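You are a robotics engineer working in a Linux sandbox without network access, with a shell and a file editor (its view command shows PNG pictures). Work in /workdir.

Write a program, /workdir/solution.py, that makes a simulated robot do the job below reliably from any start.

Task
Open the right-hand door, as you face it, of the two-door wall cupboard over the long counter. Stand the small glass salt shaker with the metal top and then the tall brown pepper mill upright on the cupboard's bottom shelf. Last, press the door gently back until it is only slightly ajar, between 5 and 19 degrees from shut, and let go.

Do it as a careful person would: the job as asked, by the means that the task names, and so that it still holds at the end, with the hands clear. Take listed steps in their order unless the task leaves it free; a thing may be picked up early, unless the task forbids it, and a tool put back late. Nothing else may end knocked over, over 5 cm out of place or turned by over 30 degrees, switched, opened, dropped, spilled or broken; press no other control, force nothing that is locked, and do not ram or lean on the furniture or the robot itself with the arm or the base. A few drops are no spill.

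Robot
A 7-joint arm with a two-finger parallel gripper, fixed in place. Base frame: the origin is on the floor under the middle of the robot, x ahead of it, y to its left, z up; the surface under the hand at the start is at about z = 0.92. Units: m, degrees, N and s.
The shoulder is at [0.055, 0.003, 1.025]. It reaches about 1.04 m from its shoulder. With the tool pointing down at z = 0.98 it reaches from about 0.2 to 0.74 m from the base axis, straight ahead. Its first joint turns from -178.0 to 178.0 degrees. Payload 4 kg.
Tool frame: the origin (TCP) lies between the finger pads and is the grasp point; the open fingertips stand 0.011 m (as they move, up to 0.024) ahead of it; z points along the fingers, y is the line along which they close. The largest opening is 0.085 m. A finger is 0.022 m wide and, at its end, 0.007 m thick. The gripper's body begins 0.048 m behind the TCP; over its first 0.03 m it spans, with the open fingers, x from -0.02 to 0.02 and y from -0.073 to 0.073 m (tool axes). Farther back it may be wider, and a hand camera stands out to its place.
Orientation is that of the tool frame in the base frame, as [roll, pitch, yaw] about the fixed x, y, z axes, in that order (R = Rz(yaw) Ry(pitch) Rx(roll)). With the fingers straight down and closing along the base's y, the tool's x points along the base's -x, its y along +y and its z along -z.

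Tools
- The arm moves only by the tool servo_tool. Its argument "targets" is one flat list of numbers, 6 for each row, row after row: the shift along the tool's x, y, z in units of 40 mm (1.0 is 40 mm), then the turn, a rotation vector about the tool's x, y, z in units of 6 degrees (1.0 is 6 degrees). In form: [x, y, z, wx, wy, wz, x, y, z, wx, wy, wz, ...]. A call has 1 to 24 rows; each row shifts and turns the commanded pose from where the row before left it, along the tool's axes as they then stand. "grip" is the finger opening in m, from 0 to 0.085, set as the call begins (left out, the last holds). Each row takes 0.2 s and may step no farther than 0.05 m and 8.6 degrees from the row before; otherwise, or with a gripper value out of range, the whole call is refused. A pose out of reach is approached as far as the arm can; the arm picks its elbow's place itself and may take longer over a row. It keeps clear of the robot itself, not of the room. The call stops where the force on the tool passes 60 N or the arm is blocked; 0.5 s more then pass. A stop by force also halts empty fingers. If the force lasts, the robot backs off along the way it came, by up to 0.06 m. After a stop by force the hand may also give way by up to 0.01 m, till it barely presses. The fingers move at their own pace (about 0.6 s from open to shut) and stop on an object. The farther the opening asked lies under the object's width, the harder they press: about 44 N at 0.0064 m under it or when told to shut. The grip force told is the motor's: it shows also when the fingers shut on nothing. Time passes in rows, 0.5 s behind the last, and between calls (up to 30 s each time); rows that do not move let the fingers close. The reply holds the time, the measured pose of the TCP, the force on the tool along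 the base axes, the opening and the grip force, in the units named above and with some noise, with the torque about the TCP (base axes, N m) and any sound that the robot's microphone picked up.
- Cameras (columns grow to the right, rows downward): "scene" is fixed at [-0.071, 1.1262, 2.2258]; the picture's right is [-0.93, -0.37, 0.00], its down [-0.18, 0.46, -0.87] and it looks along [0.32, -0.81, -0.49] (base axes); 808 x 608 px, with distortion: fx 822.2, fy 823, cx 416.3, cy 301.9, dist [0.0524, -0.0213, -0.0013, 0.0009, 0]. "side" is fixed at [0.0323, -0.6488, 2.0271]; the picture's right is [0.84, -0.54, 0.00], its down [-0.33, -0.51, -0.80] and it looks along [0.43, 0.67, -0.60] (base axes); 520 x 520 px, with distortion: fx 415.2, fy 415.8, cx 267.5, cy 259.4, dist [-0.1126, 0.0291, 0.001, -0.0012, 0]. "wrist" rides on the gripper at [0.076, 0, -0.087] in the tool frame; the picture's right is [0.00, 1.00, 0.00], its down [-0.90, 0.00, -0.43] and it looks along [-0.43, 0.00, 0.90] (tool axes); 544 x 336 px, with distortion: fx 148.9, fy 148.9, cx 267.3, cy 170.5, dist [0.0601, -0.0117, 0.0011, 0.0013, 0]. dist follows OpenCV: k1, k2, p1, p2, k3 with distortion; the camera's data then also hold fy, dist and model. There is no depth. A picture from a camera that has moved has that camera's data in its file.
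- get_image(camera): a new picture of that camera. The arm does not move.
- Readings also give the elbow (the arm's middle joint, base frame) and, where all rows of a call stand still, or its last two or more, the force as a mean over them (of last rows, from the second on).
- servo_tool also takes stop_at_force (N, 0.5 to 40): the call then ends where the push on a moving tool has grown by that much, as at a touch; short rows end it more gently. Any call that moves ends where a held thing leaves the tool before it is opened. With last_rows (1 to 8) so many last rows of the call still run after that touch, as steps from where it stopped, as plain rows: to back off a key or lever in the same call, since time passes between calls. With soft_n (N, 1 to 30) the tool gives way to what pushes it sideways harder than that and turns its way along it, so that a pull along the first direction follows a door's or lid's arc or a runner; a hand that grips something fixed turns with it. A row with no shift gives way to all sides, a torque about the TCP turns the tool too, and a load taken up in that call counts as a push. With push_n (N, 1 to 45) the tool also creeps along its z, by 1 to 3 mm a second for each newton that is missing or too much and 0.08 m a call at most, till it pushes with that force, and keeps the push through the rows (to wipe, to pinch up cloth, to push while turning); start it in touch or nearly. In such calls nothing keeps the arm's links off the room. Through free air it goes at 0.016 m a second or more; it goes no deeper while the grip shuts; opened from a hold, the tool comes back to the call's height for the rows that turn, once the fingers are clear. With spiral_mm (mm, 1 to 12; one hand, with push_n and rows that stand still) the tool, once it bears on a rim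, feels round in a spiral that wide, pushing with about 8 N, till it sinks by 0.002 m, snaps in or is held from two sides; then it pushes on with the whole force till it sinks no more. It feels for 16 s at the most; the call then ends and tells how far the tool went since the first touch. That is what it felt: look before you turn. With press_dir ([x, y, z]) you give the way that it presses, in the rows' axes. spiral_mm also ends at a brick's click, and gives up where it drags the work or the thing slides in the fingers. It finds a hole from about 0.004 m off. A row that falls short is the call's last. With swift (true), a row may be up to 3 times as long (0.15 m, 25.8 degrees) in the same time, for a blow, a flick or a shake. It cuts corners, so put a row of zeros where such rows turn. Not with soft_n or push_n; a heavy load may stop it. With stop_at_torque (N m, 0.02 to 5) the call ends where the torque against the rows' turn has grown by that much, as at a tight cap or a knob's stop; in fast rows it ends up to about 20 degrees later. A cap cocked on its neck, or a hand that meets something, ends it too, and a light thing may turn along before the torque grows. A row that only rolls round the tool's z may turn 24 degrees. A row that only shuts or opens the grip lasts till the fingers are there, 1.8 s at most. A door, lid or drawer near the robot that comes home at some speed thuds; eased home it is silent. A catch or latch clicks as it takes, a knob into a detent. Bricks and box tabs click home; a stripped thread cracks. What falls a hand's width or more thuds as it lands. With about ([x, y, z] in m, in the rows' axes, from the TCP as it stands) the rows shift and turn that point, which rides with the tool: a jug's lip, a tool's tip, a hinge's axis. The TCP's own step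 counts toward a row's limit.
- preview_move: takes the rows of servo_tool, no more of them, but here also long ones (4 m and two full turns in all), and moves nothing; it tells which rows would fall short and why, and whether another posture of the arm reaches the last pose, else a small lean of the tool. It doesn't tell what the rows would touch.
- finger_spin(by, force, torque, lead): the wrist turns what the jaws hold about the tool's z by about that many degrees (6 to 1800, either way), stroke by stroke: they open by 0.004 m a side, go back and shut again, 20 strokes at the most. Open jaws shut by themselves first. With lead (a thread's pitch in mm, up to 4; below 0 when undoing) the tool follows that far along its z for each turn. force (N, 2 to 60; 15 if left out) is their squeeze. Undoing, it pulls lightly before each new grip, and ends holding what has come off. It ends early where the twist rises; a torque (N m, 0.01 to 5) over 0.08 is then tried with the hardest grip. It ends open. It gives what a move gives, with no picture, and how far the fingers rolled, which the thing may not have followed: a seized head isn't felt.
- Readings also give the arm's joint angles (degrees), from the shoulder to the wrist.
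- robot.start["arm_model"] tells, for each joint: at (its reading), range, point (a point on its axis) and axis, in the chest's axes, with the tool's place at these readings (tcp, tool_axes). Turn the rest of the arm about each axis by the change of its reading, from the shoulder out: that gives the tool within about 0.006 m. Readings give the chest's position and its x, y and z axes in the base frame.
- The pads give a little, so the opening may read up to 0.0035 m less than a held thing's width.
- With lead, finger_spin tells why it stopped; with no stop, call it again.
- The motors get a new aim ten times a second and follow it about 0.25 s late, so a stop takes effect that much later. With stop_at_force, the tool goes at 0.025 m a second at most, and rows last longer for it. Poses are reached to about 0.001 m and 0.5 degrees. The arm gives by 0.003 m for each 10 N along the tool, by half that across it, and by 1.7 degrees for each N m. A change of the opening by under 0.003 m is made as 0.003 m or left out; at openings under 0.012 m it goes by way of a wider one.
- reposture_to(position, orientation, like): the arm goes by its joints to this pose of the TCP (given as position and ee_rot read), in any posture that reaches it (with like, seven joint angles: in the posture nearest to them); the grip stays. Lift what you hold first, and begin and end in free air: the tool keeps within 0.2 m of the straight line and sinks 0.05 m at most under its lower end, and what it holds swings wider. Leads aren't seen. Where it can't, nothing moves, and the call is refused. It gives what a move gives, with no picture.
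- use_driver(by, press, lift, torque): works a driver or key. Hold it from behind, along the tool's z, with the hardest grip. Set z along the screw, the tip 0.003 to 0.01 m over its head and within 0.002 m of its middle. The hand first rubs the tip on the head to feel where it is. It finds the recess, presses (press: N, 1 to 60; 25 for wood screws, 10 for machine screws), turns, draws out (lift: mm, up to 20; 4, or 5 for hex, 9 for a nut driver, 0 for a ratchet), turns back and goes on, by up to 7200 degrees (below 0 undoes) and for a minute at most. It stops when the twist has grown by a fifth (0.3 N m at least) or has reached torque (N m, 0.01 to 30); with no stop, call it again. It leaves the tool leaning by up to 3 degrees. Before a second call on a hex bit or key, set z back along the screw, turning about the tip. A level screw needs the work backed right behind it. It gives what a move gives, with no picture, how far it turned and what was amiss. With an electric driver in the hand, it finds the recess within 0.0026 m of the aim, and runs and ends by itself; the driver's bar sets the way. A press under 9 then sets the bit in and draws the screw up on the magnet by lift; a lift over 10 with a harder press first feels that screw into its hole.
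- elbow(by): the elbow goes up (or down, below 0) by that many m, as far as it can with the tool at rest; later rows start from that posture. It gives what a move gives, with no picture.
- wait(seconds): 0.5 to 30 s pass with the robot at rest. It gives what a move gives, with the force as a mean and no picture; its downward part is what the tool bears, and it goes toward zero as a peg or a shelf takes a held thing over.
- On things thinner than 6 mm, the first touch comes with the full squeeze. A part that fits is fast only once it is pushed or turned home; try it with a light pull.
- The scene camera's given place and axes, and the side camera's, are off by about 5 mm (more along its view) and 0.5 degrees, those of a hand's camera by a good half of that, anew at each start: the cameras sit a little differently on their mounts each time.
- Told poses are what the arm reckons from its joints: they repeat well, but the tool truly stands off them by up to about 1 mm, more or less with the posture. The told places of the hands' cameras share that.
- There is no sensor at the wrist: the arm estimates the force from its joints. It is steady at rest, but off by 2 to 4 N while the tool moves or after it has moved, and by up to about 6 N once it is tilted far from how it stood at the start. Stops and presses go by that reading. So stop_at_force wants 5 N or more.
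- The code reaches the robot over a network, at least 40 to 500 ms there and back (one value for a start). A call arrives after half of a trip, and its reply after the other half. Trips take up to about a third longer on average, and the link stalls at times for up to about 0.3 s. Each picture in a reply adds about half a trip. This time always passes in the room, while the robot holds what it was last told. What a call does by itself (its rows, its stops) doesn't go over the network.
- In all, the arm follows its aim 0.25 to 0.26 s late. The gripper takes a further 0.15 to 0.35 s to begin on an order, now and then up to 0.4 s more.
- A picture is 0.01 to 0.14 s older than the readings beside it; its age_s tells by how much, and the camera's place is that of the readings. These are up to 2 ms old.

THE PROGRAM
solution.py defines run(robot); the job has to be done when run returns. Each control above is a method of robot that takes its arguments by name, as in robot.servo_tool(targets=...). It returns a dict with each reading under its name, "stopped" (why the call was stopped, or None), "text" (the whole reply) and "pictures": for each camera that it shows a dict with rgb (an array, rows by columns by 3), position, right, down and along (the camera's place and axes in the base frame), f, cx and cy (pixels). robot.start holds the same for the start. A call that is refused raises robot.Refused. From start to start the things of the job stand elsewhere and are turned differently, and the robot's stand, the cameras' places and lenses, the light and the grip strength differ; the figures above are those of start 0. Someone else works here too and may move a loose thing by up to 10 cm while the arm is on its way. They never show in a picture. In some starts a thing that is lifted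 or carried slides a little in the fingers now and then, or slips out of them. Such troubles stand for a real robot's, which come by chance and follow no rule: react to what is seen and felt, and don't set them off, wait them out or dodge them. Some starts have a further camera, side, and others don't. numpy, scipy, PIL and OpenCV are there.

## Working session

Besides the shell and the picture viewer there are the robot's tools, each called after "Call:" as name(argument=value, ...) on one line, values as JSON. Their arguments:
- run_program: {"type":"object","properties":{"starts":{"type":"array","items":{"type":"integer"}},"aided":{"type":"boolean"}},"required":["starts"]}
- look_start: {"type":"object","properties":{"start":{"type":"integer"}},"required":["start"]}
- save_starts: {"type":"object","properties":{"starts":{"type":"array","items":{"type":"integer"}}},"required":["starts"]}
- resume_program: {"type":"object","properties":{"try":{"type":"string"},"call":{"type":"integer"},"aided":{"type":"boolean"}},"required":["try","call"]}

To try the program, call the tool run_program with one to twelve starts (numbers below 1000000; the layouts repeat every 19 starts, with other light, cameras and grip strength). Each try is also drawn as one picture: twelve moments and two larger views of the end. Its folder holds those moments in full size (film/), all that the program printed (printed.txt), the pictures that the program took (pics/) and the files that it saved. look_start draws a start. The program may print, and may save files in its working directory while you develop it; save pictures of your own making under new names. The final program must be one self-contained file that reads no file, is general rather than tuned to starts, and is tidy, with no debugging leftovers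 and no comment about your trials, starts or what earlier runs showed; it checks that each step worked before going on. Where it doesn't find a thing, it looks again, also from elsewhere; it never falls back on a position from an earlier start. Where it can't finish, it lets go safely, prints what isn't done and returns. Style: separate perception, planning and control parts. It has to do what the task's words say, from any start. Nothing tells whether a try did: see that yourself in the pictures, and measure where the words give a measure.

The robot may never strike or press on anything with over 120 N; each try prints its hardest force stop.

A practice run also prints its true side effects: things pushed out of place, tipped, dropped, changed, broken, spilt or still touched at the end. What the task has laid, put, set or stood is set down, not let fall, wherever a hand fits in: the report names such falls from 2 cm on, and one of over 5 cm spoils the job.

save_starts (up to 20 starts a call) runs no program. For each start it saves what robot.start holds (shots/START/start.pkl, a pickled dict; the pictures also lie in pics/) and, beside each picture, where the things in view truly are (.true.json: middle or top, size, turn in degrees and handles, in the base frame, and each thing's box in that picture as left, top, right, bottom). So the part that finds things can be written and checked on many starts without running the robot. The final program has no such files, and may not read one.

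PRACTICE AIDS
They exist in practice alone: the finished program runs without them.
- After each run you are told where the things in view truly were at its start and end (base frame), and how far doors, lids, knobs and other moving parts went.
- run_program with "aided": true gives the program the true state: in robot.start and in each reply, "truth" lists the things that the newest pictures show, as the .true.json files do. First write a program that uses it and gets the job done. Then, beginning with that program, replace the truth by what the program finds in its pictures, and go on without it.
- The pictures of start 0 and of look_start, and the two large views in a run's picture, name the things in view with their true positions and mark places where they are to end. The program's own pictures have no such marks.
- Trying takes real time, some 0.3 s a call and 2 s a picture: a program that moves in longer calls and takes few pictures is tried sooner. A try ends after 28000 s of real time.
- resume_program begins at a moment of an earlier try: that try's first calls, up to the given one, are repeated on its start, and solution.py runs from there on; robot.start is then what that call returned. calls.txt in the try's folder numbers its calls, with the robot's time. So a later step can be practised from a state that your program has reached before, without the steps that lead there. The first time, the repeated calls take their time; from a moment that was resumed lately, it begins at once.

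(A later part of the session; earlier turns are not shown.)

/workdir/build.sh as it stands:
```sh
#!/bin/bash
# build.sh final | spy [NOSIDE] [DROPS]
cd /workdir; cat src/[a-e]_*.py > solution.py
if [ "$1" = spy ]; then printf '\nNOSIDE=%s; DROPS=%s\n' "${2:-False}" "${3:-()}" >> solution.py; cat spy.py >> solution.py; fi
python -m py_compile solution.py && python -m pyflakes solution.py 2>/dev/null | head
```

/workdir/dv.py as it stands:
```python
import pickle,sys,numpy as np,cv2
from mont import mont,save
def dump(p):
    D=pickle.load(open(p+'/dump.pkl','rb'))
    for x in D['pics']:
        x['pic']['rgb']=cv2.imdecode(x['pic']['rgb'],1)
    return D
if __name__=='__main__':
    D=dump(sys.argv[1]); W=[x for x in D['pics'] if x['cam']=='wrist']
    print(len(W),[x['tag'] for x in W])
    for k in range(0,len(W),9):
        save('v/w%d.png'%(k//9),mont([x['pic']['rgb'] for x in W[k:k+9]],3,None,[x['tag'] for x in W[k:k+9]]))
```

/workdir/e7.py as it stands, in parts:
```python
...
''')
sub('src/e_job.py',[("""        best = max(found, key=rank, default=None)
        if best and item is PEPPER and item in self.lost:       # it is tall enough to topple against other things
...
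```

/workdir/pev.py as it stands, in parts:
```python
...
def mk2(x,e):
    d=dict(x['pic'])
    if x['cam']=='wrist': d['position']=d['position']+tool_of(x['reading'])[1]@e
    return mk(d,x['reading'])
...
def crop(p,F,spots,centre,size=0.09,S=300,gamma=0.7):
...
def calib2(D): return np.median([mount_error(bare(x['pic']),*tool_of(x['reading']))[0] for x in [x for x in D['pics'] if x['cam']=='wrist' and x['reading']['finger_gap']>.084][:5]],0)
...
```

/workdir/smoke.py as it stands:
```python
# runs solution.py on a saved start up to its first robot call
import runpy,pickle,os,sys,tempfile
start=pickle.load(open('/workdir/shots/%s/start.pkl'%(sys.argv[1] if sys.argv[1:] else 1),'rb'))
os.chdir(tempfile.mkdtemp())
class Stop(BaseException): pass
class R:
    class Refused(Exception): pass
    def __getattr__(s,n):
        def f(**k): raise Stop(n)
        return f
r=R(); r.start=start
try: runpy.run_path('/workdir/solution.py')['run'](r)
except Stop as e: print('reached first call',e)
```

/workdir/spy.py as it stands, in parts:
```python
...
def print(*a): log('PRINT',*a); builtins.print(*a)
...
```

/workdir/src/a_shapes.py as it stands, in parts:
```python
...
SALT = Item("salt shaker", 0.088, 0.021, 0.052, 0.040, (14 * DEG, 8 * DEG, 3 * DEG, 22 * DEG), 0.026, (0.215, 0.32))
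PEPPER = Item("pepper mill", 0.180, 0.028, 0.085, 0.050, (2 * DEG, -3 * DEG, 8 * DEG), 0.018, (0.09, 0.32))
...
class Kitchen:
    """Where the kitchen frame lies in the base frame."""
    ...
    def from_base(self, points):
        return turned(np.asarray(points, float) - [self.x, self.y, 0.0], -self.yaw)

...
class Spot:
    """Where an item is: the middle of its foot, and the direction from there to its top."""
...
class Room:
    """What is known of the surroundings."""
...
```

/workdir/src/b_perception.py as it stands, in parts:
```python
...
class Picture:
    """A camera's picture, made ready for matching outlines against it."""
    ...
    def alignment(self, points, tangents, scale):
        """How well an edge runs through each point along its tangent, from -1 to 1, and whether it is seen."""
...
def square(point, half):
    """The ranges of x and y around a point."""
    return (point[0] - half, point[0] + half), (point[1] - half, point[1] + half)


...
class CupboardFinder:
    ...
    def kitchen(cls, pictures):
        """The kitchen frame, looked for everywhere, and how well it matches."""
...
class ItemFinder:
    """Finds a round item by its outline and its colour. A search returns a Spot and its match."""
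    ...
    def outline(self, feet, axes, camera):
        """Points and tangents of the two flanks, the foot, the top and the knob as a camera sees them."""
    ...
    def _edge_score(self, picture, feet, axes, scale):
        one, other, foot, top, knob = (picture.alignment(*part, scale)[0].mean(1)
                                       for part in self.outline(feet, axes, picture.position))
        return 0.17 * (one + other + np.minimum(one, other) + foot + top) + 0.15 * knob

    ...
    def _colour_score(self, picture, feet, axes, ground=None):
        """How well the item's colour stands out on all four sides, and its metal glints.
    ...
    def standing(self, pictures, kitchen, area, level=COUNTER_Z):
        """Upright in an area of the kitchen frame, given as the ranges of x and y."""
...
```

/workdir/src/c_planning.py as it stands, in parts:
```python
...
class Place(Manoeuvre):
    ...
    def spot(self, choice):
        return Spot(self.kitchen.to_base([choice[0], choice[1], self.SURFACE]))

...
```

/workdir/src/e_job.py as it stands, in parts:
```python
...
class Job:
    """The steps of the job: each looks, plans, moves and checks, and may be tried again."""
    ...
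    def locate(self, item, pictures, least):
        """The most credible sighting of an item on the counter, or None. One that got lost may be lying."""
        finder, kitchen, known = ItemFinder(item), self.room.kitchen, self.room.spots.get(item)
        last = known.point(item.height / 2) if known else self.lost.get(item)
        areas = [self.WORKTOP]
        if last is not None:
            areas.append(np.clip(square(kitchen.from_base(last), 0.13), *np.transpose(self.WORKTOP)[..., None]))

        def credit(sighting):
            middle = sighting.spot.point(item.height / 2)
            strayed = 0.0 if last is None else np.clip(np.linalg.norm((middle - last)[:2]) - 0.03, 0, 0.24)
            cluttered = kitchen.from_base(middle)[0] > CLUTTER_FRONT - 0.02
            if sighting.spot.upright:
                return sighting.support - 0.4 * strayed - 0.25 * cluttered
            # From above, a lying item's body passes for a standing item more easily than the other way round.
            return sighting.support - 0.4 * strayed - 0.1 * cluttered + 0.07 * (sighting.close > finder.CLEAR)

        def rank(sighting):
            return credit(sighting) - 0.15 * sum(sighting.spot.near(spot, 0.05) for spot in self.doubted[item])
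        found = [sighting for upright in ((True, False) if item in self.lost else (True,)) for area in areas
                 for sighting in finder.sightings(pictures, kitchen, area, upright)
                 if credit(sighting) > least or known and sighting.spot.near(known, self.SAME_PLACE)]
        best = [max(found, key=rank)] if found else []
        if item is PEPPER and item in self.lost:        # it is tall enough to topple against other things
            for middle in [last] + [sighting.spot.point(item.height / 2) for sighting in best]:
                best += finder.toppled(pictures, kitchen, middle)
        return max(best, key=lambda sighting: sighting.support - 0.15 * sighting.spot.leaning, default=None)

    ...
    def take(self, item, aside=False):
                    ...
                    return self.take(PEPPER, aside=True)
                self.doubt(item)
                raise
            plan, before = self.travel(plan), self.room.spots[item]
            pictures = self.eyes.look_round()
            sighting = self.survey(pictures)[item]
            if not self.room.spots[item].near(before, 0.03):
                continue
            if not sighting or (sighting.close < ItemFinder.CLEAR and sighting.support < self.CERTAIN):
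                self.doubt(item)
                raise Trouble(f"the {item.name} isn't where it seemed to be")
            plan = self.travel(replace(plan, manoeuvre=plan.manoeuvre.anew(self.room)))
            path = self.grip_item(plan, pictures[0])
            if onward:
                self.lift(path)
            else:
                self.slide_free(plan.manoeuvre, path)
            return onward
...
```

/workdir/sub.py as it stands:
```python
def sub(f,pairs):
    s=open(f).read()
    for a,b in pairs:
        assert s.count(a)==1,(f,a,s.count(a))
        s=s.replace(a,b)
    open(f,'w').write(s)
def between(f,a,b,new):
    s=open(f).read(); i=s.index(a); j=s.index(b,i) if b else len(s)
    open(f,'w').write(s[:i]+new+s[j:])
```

```bash
cd /workdir && for n in 138 139 141; do echo == $n; grep -E '^\*|PRINT|note_loss' runs/026_start$n/log.txt | grep -vE 'review n1|review n250.*-> [A-Z][a-z]+ c|\* (kitchen|refined|door|plan Pull|plan Press)' | sed -E 's/ true None//; s/ F \[.*//' | cut -c1-140; done
```

```text
== 138
* locate sup0.77 close0.66 salt [0.253 0.12  0.964] up 5.0s
* locate sup0.99 close0.30 pepp [0.226 0.021 1.01 ] up 3.8s
* locate sup0.41 close0.00 salt [0.251 0.125 0.964] up 2.7s
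* locate sup1.02 close0.00 pepp [0.225 0.016 1.01 ] up 2.6s
* handling style 0.960 Pick c4.8 L4 E1 [-0.707  0.067  0.137  1.049  0.001] | SetDown c8.9 L2 E0 [-0.277  0.249  0.307  0.   ] 46.5s
* locate sup0.63 close0.51 salt [0.259 0.114 0.964] up 1.1s
* locate sup1.22 close0.84 pepp [0.224 0.017 1.01 ] up 1.0s
* again m0.59 salt [0.251 0.114 0.964] up 0.1s
* again m0.50 salt [0.249 0.113 0.964] up 0.0s
* review n250 8.9 -> SetDown c6.8 L2 E0 [-0.274  0.244  0.645  0.   ] 0.4s
* held drop 0.0767 m0.24 was 0.0520 0.1s
* locate sup0.71 close0.56 salt [0.347 0.236 0.964] up 3.5s
* locate sup0.19 close0.13 pepp [0.223 0.013 1.01 ] up 2.1s
* handling style 0.244 Pick c3.9 L3 E2 [ 1.724 -0.012  0.135  0.789  0.   ] | Place c9.8 L3 E0 [0.098 0.227 0.281 0.   ] 10.1s
* locate sup0.61 close0.49 salt [0.342 0.246 0.964] up 2.0s
* locate sup0.86 close0.08 pepp [0.224 0.016 1.01 ] up 2.1s
* again m0.69 salt [0.342 0.246 0.964] up 0.1s
* again m0.58 salt [0.342 0.247 0.964] up 0.0s
* held drop 0.0493 m0.21 was 0.0520 0.0s
* standing m0.30 salt [0.717 0.23  1.522] up 0.0s
* locate sup1.03 close0.00 pepp [0.227 0.022 1.01 ] up 1.8s
* handling style 0.035 Pick c2.5 L2 E1 [1.442 0.096 0.109 0.519 0.   ] | Place c8.7 L2 E0 [ 0.097  0.12  -0.136  0.   ] 7.2s
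* locate sup1.30 close0.75 pepp [0.226 0.018 1.01 ] up 2.3s
* again m0.78 pepp [0.225 0.017 1.01 ] up 0.1s
* again m0.76 pepp [0.225 0.017 1.01 ] up 0.1s
* held drop 0.0843 m0.26 was 0.0850 0.0s
* standing m0.48 pepp [0.714 0.123 1.568] up 0.0s
* plan View c0.3 L1 E0 [ 0.618 -0.376  0.323] 0.4s
PRINT Done: both are on the shelf and the door is ajar.
== 139
* locate sup0.64 close0.53 salt [0.307 0.051 0.964] up 1.1s
* locate sup1.16 close0.89 pepp [ 0.4   -0.084  1.01 ] up 0.8s
* locate sup0.39 close0.07 salt [0.306 0.035 0.964] up 1.2s
* locate sup0.57 close0.00 pepp [ 0.399 -0.102  1.01 ] up 1.4s
* handling style 0.140 Pick c5.3 L2 E1 [1.365 0.04  0.131 0.614 0.   ] | Place c10.8 L2 E0 [0.066 0.317 0.279 0.   ] 37.6s
* locate sup0.65 close0.55 salt [0.303 0.051 0.964] up 2.9s
* locate sup0.70 close0.43 pepp [ 0.402 -0.082  1.01 ] up 2.9s
* again m0.68 salt [0.306 0.047 0.964] up 0.1s
* again m0.59 salt [0.306 0.048 0.964] up 0.1s
PRINT Trouble: the item slipped out of the fingers.
  36 wait t100 note_loss r0 {'seconds': 2.0} [0.3991, 0.0891, 1.2618]
* locate sup0.37 close0.00 salt [ 0.337 -0.003  0.938] lie-125 12.4s
* locate sup0.46 close0.00 pepp [ 0.399 -0.102  1.01 ] up 0.7s
* handling style -0.209 Pick c11.1 L2 E0 [-2.19   0.06   0.09   1.458  0.   ] | Place c19.3 L2 E0 [ 0.061  0.283 -0.25   0.   ] 10.7s
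* review n250 11.1 -> None 0.3s
* plan Pick c9.7 L2 E0 [-2.19   0.084  0.132  1.515  0.   ] 5.4s
* locate sup0.74 close0.68 salt [0.341 0.016 0.938] lie-126 26.0s
* locate sup0.82 close0.83 pepp [ 0.402 -0.083  1.01 ] up 1.8s
* again m0.66 salt [0.341 0.017 0.938] lie-127 0.1s
* again m0.67 salt [0.341 0.017 0.938] lie-127 0.0s
  52 wait t158 note_loss r0 {'seconds': 2.0} [0.3873, 0.0095, 1.0447]
PRINT Trouble: the item slipped out of the fingers.
* locate sup0.83 close0.71 salt [0.369 0.01  0.938] lie-127 6.3s
* locate sup0.72 close0.73 pepp [ 0.403 -0.082  1.01 ] up 0.6s
* locate sup0.83 close0.70 salt [0.369 0.01  0.938] lie-127 12.7s
* locate sup0.74 close0.75 pepp [ 0.401 -0.082  1.01 ] up 1.9s
* handling style 0.035 Pick c2.0 L2 E1 [1.007 0.014 0.13  0.526 0.   ] | SetDown c4.4 L1 E0 [-0.267 -0.107  0.643  0.   ] 18.3s
* locate sup0.53 close0.41 salt [0.369 0.013 0.938] lie-125 14.8s
* locate sup1.10 close0.83 pepp [ 0.402 -0.08   1.01 ] up 1.9s
* again m0.80 pepp [ 0.401 -0.082  1.01 ] up 0.0s
* again m0.81 pepp [ 0.401 -0.082  1.01 ] up 0.0s
PRINT Trouble: the item slipped out of the fingers.
  71 wait t226 note_loss r0 {'seconds': 2.0} [0.4313, -0.1439, 1.1829]
* locate salt shaker NONE None 8.4s
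* locate sup0.36 close0.14 pepp [ 0.38  -0.068  0.945] lie139 10.0s
* locate sup0.25 close0.13 salt [0.334 0.016 0.938] lie-121 8.2s
* locate sup0.36 close0.14 pepp [ 0.38  -0.068  0.945] lie139 11.6s
PRINT Trouble: there is no way to take the pepper mill from where it is.
* locate sup0.24 close0.11 salt [0.333 0.016 0.938] lie-123 6.4s
* locate sup0.36 close0.14 pepp [ 0.38  -0.068  0.945] lie139 10.4s
* handling style 0.008 Drag c5.6 L2 E0 [0.019 0.041 1.484 0.043 1.   ] | None 6.9s
* locate sup0.24 close0.10 salt [0.333 0.016 0.938] lie-124 5.7s
* locate sup1.05 close0.85 pepp [ 0.366 -0.016  0.974] lie132 7.3s
PRINT Trouble: the salt shaker isn't where it seemed to be.
* locate salt shaker NONE None 6.2s
* locate sup1.12 close0.86 pepp [ 0.366 -0.016  0.968] lie131 7.3s
* plan View c1.0 L2 E0 [0.078 0.981 0.332] 1.3s
* locate salt shaker NONE None 5.7s
* locate sup1.08 close0.83 pepp [ 0.364 -0.013  0.97 ] lie132 7.1s
* plan View c0.3 L1 E0 [0.168 0.942 0.335] 0.4s
* locate salt shaker NONE None 5.7s
* locate sup1.10 close0.85 pepp [ 0.364 -0.012  0.972] lie131 7.4s
* plan View c0.5 L1 E0 [0.134 0.958 0.334] 0.5s
* locate salt shaker NONE None 5.5s
* locate sup1.11 close0.86 pepp [ 0.366 -0.015  0.97 ] lie132 7.3s
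* plan View c0.8 L1 E0 [0.558 0.953 0.335] 0.9s
* locate salt shaker NONE None 5.6s
* locate pepper mill NONE None 5.9s
* plan View c0.6 L1 E0 [0.357 0.962 0.326] 0.7s
* locate sup0.21 close-0.08 salt [0.339 0.029 0.938] lie-137 6.0s
* locate sup1.09 close0.83 pepp [ 0.365 -0.015  0.97 ] lie132 8.0s
* locate salt shaker NONE None 5.9s
* locate sup1.10 close0.84 pepp [ 0.364 -0.014  0.972] lie133 7.9s
* handling style 0.611 Pick c3.5 L2 E1 [2.317 0.088 0.141 1.84  0.   ] | SetDown c8.0 L1 E0 [-0.277  0.374  1.434  0.   ] 8.3s
* locate sup0.24 close0.22 salt [0.333 0.016 0.938] lie-124 6.7s
* locate sup1.07 close0.83 pepp [ 0.36  -0.012  0.973] lie130 8.6s
* again m0.86 pepp [ 0.363 -0.014  0.968] lie131 0.2s
* again m0.82 pepp [ 0.361 -0.012  0.969] lie130 0.1s
* held drop 0.1469 m0.20 was 0.1440 0.0s
* locate sup0.42 close0.00 salt [0.327 0.011 0.938] lie-122 6.7s
* locate sup0.67 close0.86 pepp [0.443 0.333 1.01 ] up 0.7s
* handling style 0.052 Pick c4.4 L2 E0 [-2.127  0.094  0.125  1.668  0.   ] | Place c10.4 L3 E0 [0.085 0.313 0.235 0.   ] 12.3s
* locate sup0.76 close0.63 salt [0.331 0.03  0.938] lie-122 6.8s
* locate sup0.21 close0.39 pepp [0.445 0.331 1.01 ] up 0.8s
* again m0.67 salt [0.33  0.03  0.938] lie-124 0.1s
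* again m0.64 salt [0.331 0.03  0.938] lie-123 0.0s
* held drop 0.0629 m0.13 was 0.0520 0.0s
* standing m0.26 salt [0.814 0.22  1.522] up 0.0s
* locate sup0.12 close0.00 pepp [0.445 0.318 1.01 ] up 0.5s
* handling style -0.052 Pick c1.7 L3 E0 [-0.416 -0.025  0.103  0.488  0.   ] | Place c6.4 L1 E0 [ 0.1    0.16  -0.167  0.   ] 5.9s
* locate sup0.60 close0.85 pepp [0.444 0.334 1.01 ] up 0.6s
* again m0.78 pepp [0.443 0.334 1.01 ] up 0.0s
* again m0.81 pepp [0.443 0.334 1.01 ] up 0.0s
* held drop 0.0841 m0.17 was 0.0850 0.0s
* standing m0.52 pepp [0.817 0.067 1.568] up 0.0s
* plan View c0.3 L1 E0 [ 0.614 -0.367  0.328] 0.5s
PRINT Done: both are on the shelf and the door is ajar.
== 141
* locate sup0.56 close0.53 salt [0.394 0.116 0.964] up 1.7s
* locate sup1.19 close0.56 pepp [ 0.334 -0.187  1.01 ] up 1.6s
* locate sup0.34 close0.00 salt [0.387 0.09  0.964] up 1.1s
* locate sup1.08 close0.00 pepp [ 0.327 -0.199  1.01 ] up 1.1s
* handling style 0.244 Pick c6.0 L6 E0 [-0.656 -0.006  0.119  0.788  0.   ] | Place c10.1 L1 E0 [ 0.1    0.289 -0.121  0.   ] 60.6s
* locate sup0.04 close0.27 salt [0.388 0.084 0.964] up 2.5s
* locate sup1.58 close0.87 pepp [ 0.332 -0.186  1.01 ] up 1.5s
PRINT Trouble: the salt shaker isn't where it seemed to be.
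* locate salt shaker NONE None 9.4s
* locate sup1.57 close0.88 pepp [ 0.332 -0.186  1.01 ] up 1.0s
* plan View c0.9 L1 E0 [-0.548  1.015  0.308] 0.6s
* locate sup0.26 close0.35 salt [0.408 0.115 0.964] up 21.3s
* locate sup1.24 close0.77 pepp [ 0.332 -0.186  1.01 ] up 4.7s
* handling style 0.244 Pick c2.4 L1 E0 [-0.601 -0.049  0.129  0.795  0.   ] | Place c6.4 L1 E0 [ 0.1    0.288 -0.12   0.   ] 19.7s
* locate salt shaker NONE None 10.5s
* locate sup1.61 close0.87 pepp [ 0.332 -0.186  1.01 ] up 1.0s
PRINT Trouble: the salt shaker isn't where it seemed to be.
* locate salt shaker NONE None 9.9s
* locate sup1.60 close0.86 pepp [ 0.332 -0.186  1.01 ] up 1.1s
* plan View c0.7 L1 E0 [-0.529  0.991  0.312] 0.5s
* locate salt shaker NONE None 22.4s
* locate sup1.40 close0.88 pepp [ 0.332 -0.187  1.01 ] up 1.9s
* plan View c1.6 L1 E0 [-0.782  0.967  0.297] 2.0s
* locate sup0.33 close0.34 salt [0.38  0.114 0.964] up 9.3s
* locate sup1.06 close0.58 pepp [ 0.331 -0.186  1.01 ] up 1.6s
* handling style 0.244 Pick c2.7 L2 E1 [-0.68  -0.015  0.133  0.82   0.   ] | Place c6.8 L1 E0 [ 0.1    0.285 -0.163  0.   ] 14.6s
* locate sup0.12 close0.33 salt [0.388 0.082 0.964] up 10.6s
* locate sup1.63 close0.87 pepp [ 0.332 -0.185  1.01 ] up 1.6s
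PRINT Trouble: the salt shaker isn't where it seemed to be.
* locate salt shaker NONE None 14.8s
* locate sup1.61 close0.86 pepp [ 0.332 -0.184  1.01 ] up 1.1s
* plan View c0.9 L2 E0 [0.553 0.939 0.334] 0.9s
* locate sup0.49 close0.46 salt [0.39  0.112 0.964] up 13.6s
* locate sup1.46 close0.76 pepp [ 0.332 -0.191  1.01 ] up 2.1s
* handling style 0.244 Pick c2.0 L2 E0 [-0.743 -0.035  0.124  0.891  0.   ] | Place c6.1 L2 E0 [0.1   0.311 0.15  0.   ] 8.2s
* locate sup0.18 close0.43 salt [0.393 0.116 0.964] up 11.7s
* locate sup1.29 close0.81 pepp [ 0.332 -0.184  1.01 ] up 2.1s
* again m0.52 salt [0.394 0.113 0.964] up 0.0s
* again m0.46 salt [0.393 0.114 0.964] up 0.0s
* held drop 0.0508 m0.25 was 0.0520 0.0s
* standing m0.25 salt [0.72  0.118 1.522] up 0.0s
* locate sup1.05 close0.00 pepp [ 0.327 -0.2    1.01 ] up 0.9s
* handling style -0.052 Pick c2.0 L3 E0 [ 0.823 -0.001  0.139  0.304  0.   ] | Place c6.9 L1 E0 [0.1   0.215 0.101 0.   ] 6.2s
* locate sup1.56 close0.80 pepp [ 0.333 -0.188  1.01 ] up 1.1s
* again m0.87 pepp [ 0.334 -0.188  1.01 ] up 0.0s
* again m0.83 pepp [ 0.333 -0.188  1.01 ] up 0.0s
* held drop 0.0900 m0.24 was 0.0850 0.1s
* standing m0.46 pepp [0.725 0.02  1.568] up 0.0s
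* plan View c0.3 L1 E0 [ 0.614 -0.399  0.321] 0.4s
PRINT Done: both are on the shelf and the door is ajar.
```

```bash
cd /workdir && cat > l5.py <<'E'
from pev import *
d=sys.argv[1]; c=np.array(eval(sys.argv[2])); D=dump(d); e=calib2(D); F=ItemFinder(SALT); ims=[]
for b in D['pics']:
    if b['cam']=='wrist' and ('take' in b['tag']) and b['call']<int(sys.argv[3]):
        p=mk2(b,e); K=Kitchen(*b['kitchen'])
        s,m=F.standing([p],K,square(K.from_base(c),.012)); s2,m2=F.standing([p],K,square(K.from_base(c),.08))
        a=(p,s.foot[None],s.axis[None])
        parts=[p.alignment(*x,Picture.FINE)[0].mean() for x in F.outline(s.foot[None],s.axis[None],p.position)]
        print(b['call'],b['tag'],'true %.2f'%m,(s.foot-c)[:2]*1000,'edge %.2f col %.2f'%(F._edge_score(*a,Picture.FINE)[0],F._colour_score(*a)[0]),np.round(parts,2),'wide %.2f'%m2,(s2.foot-c)[:2]*1000)
        ims.append(np.vstack([crop(p,F,[],c,.07,200),crop(p,F,[s,s2],c,.07,200)]))
cv2.imwrite('v/x.png',np.hstack(ims[:8])[...,::-1])
E
python l5.py runs/026_start141 '[0.394,0.115,0.964]' 75
```

```text
18 stow/take/find true 0.00 [-23.056 -23.442] edge 0.00 col 0.00 [0. 0. 0. 0. 0.] wide 0.00 [-90.49  -92.003]
27 stow/take true 0.39 [-1.881  0.734] edge 0.26 col 0.13 [0.25 0.27 0.26 0.29 0.25] wide 0.39 [-2.383  0.98 ]
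30 stow/take/find true 0.37 [ 10.59  -10.788] edge 0.17 col 0.20 [ 0.4   0.2   0.12  0.1  -0.01] wide 0.37 [-1.621 -0.513]
34 stow/take/find true 0.35 [-3.381  0.722] edge 0.28 col 0.07 [0.29 0.34 0.27 0.24 0.24] wide 0.34 [-3.505  0.596]
38 stow/take true 0.30 [-1.128  0.366] edge 0.23 col 0.07 [0.28 0.16 0.26 0.3  0.24] wide 0.27 [-71.643  77.284]
41 stow/take/find true 0.35 [ 11.34  -10.781] edge 0.17 col 0.19 [ 0.33  0.22  0.1   0.1  -0.  ] wide 0.36 [ 11.213 -10.532]
45 stow/take/find true 0.36 [-3.006  0.725] edge 0.27 col 0.09 [0.27 0.31 0.28 0.25 0.24] wide 0.36 [-3.13   0.599]
49 stow/take/find true 0.34 [-13.868  -0.865] edge 0.34 col 0.00 [0.54 0.41 0.09 0.26 0.29] wide 0.34 [-14.37   -0.619]
55 stow/take true 0.33 [-2.256  0.731] edge 0.28 col 0.05 [0.34 0.39 0.27 0.18 0.18] wide 0.33 [-2.383  0.98 ]
58 stow/take/find true 0.36 [-1.878  0.359] edge 0.30 col 0.06 [0.31 0.45 0.28 0.18 0.24] wide 0.37 [ 20.259 -16.083]
63 stow/take/find true 0.46 [-3.728 -2.656] edge 0.30 col 0.16 [0.46 0.27 0.26 0.24 0.31] wide 0.46 [-3.48  -2.404]
68 stow/take true 0.43 [-1.134  1.116] edge 0.25 col 0.18 [0.3  0.15 0.32 0.31 0.26] wide 0.43 [-1.261  1.365]
72 stow/take/grip_item true 0.52 [-0.359 -1.878] edge 0.26 col 0.26 [0.23 0.3  0.31 0.26 0.24] wide 0.52 [-0.108 -2.001]
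```

View /workdir/v/x.png

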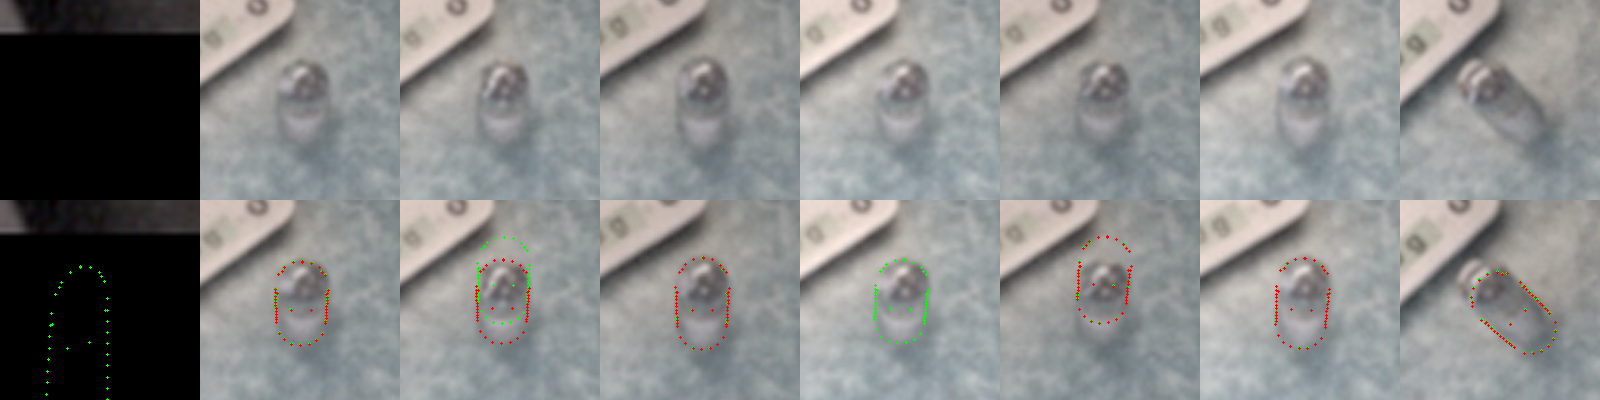

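```bash
cd /workdir && cat > e8.py <<'E'
from sub import *
sub('src/e_job.py',[("""        areas = [self.WORKTOP]
        if last is not None:
            areas.append(np.clip(square(kitchen.from_base(last), 0.13), *np.transpose(self.WORKTOP)[..., None]))
""","""        areas = [self.WORKTOP]
        for half in (0.13, 0.024) if known else (0.13,) if item in self.lost else ():
            areas.append(np.clip(square(kitchen.from_base(last), half), *np.transpose(self.WORKTOP)[..., None]))
"""),
("""            if not sighting or (sighting.close < ItemFinder.CLEAR and sighting.support < self.CERTAIN):
""","""            enough = ItemFinder.CLEAR if item in self.lost else ItemFinder.CHANCE
            if not sighting or (sighting.close < enough and sighting.support < self.CERTAIN):
""")])
E
python e8.py; cat > l6.py <<'E'
import os; os.environ['OMP_NUM_THREADS']='1'
from pev import *
exec(open('src/c_planning.py').read()+open('src/d_control.py').read()+open('src/e_job.py').read())
D=dump('runs/026_start141'); e=calib2(D)
for c in (27,38,55,68):
    X=[x for x in D['pics'] if c<=x['call']<=c+2]; P=[mk2(x,e) for x in X]
    j=Job.__new__(Job); j.room=Room(Kitchen(*X[0]['kitchen']),1.6,{SALT:Spot(np.array([.394,.116,.92]))}); j.lost={}; j.doubted={SALT:[],PEPPER:[]}
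    s=j.locate(SALT,P,Job.PLAIN); print(c,s and (s.spot.foot,round(s.support,2),round(s.close,2)))
E
python l6.py; for d in runs/026_*; do grep -c . $d/log.txt >/dev/null; grep -hE '^\* (held|door|standing)' $d/log.txt | awk '{printf "%s:%s/%s ",$2,$3,$4}'; echo; done; tail -qn1 runs/026_*/log.txt | tr '\n' ' '
```

```text
27 (array([0.392, 0.116, 0.92 ]), np.float64(0.13), np.float64(0.39))
38 (array([0.388, 0.083, 0.92 ]), np.float64(0.05), np.float64(0.3))
55 (array([0.409, 0.112, 0.92 ]), np.float64(0.13), np.float64(0.33))
68 (array([0.393, 0.116, 0.92 ]), np.float64(0.18), np.float64(0.43))
door:89.6/m0.34 held:drop/0.0539 standing:m0.31/salt held:drop/0.0837 standing:m0.50/pepp door:12.7/m0.27 
door:92.7/m0.28 held:drop/0.0521 standing:m0.27/salt held:drop/0.0841 standing:m0.50/pepp door:11.5/m0.27 
door:99.5/m0.26 held:drop/0.0549 standing:m0.28/salt held:drop/0.0858 standing:m0.47/pepp door:11.7/m0.27 
door:99.3/m0.23 held:drop/0.0519 standing:m0.29/salt held:drop/0.0828 standing:m0.50/pepp door:12.5/m0.27 
door:99.5/m0.27 held:drop/0.0524 standing:m0.28/salt held:drop/0.0848 standing:m0.48/pepp door:10.2/m0.25 
door:98.3/m0.27 held:drop/0.0767 held:drop/0.0493 standing:m0.30/salt held:drop/0.0843 standing:m0.48/pepp door:11.5/m0.27 
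door:100.0/m0.23 held:drop/0.1469 held:drop/0.0629 standing:m0.26/salt held:drop/0.0841 standing:m0.52/pepp door:11.0/m0.26 
door:88.0/m0.24 held:drop/0.0533 standing:m0.29/salt held:drop/0.0871 standing:m0.49/pepp door:12.0/m0.27 
door:98.8/m0.20 held:drop/0.0508 standing:m0.25/salt held:drop/0.0900 standing:m0.46/pepp door:10.2/m0.24 
door:80.9/m0.24 held:drop/0.0519 standing:m0.39/salt held:drop/0.1426 standing:m0.46/pepp door:12.2/m0.27 
door:99.1/m0.25 held:drop/0.0536 standing:m0.26/salt held:drop/0.0851 standing:m0.47/pepp door:11.7/m0.27 
door:100.6/m0.29 held:drop/0.0529 standing:m0.31/salt held:drop/0.0911 standing:m0.51/pepp door:11.0/m0.26 
real 309 s real 286 s real 330 s real 339 s real 318 s real 478 s real 1015 s real 347 s real 612 s real 429 s real 307 s real 528 s 
```

View /workdir/runs/026_start140/film.png

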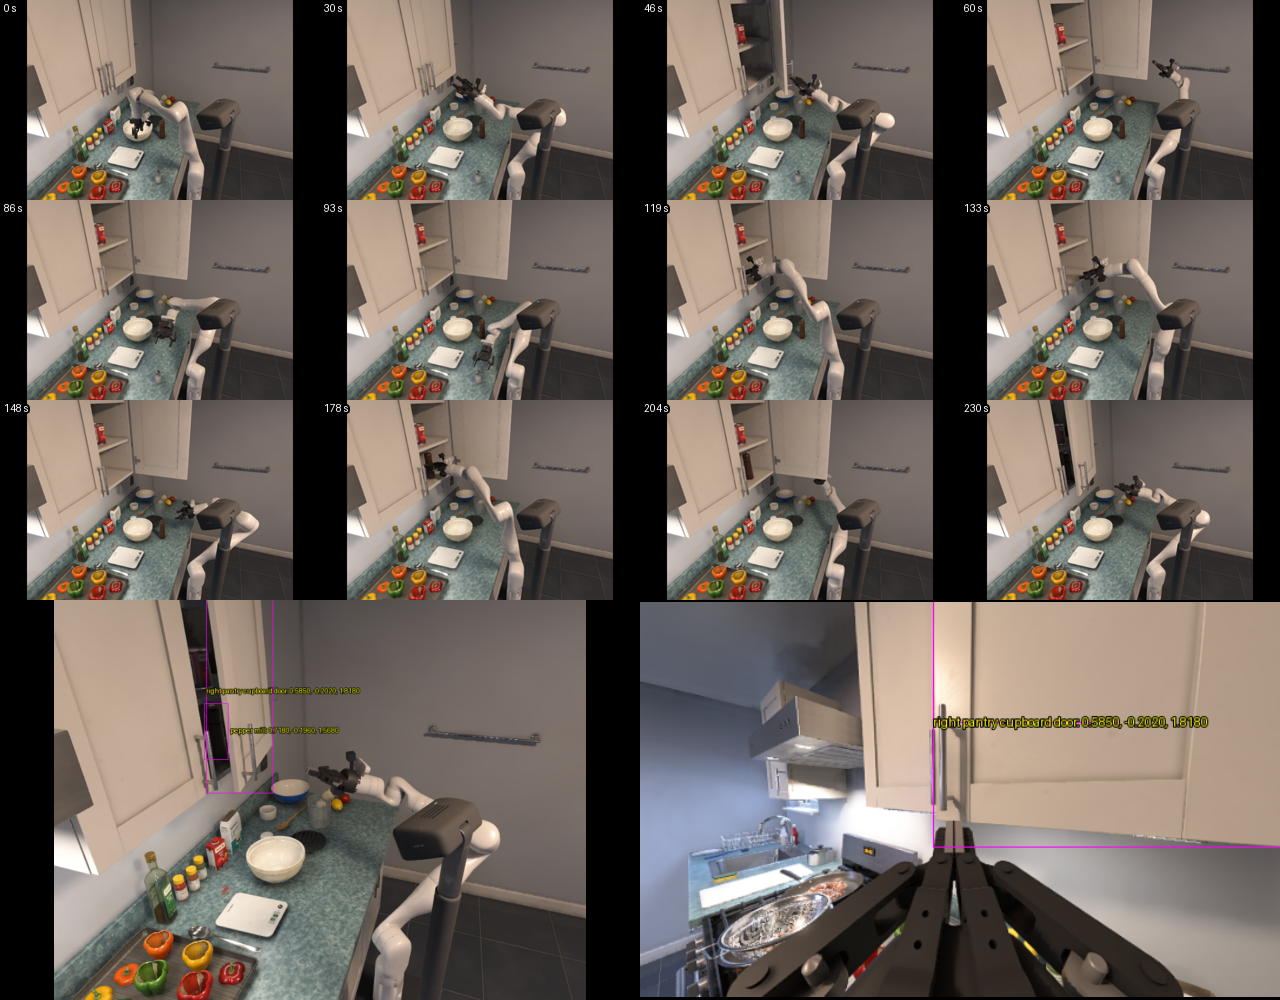

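```bash
cd /workdir && rm -rf src_bak6 && cp -r src src_bak6 && ./build.sh spy 2; python smoke.py
```

```text
reached first call servo_tool
```

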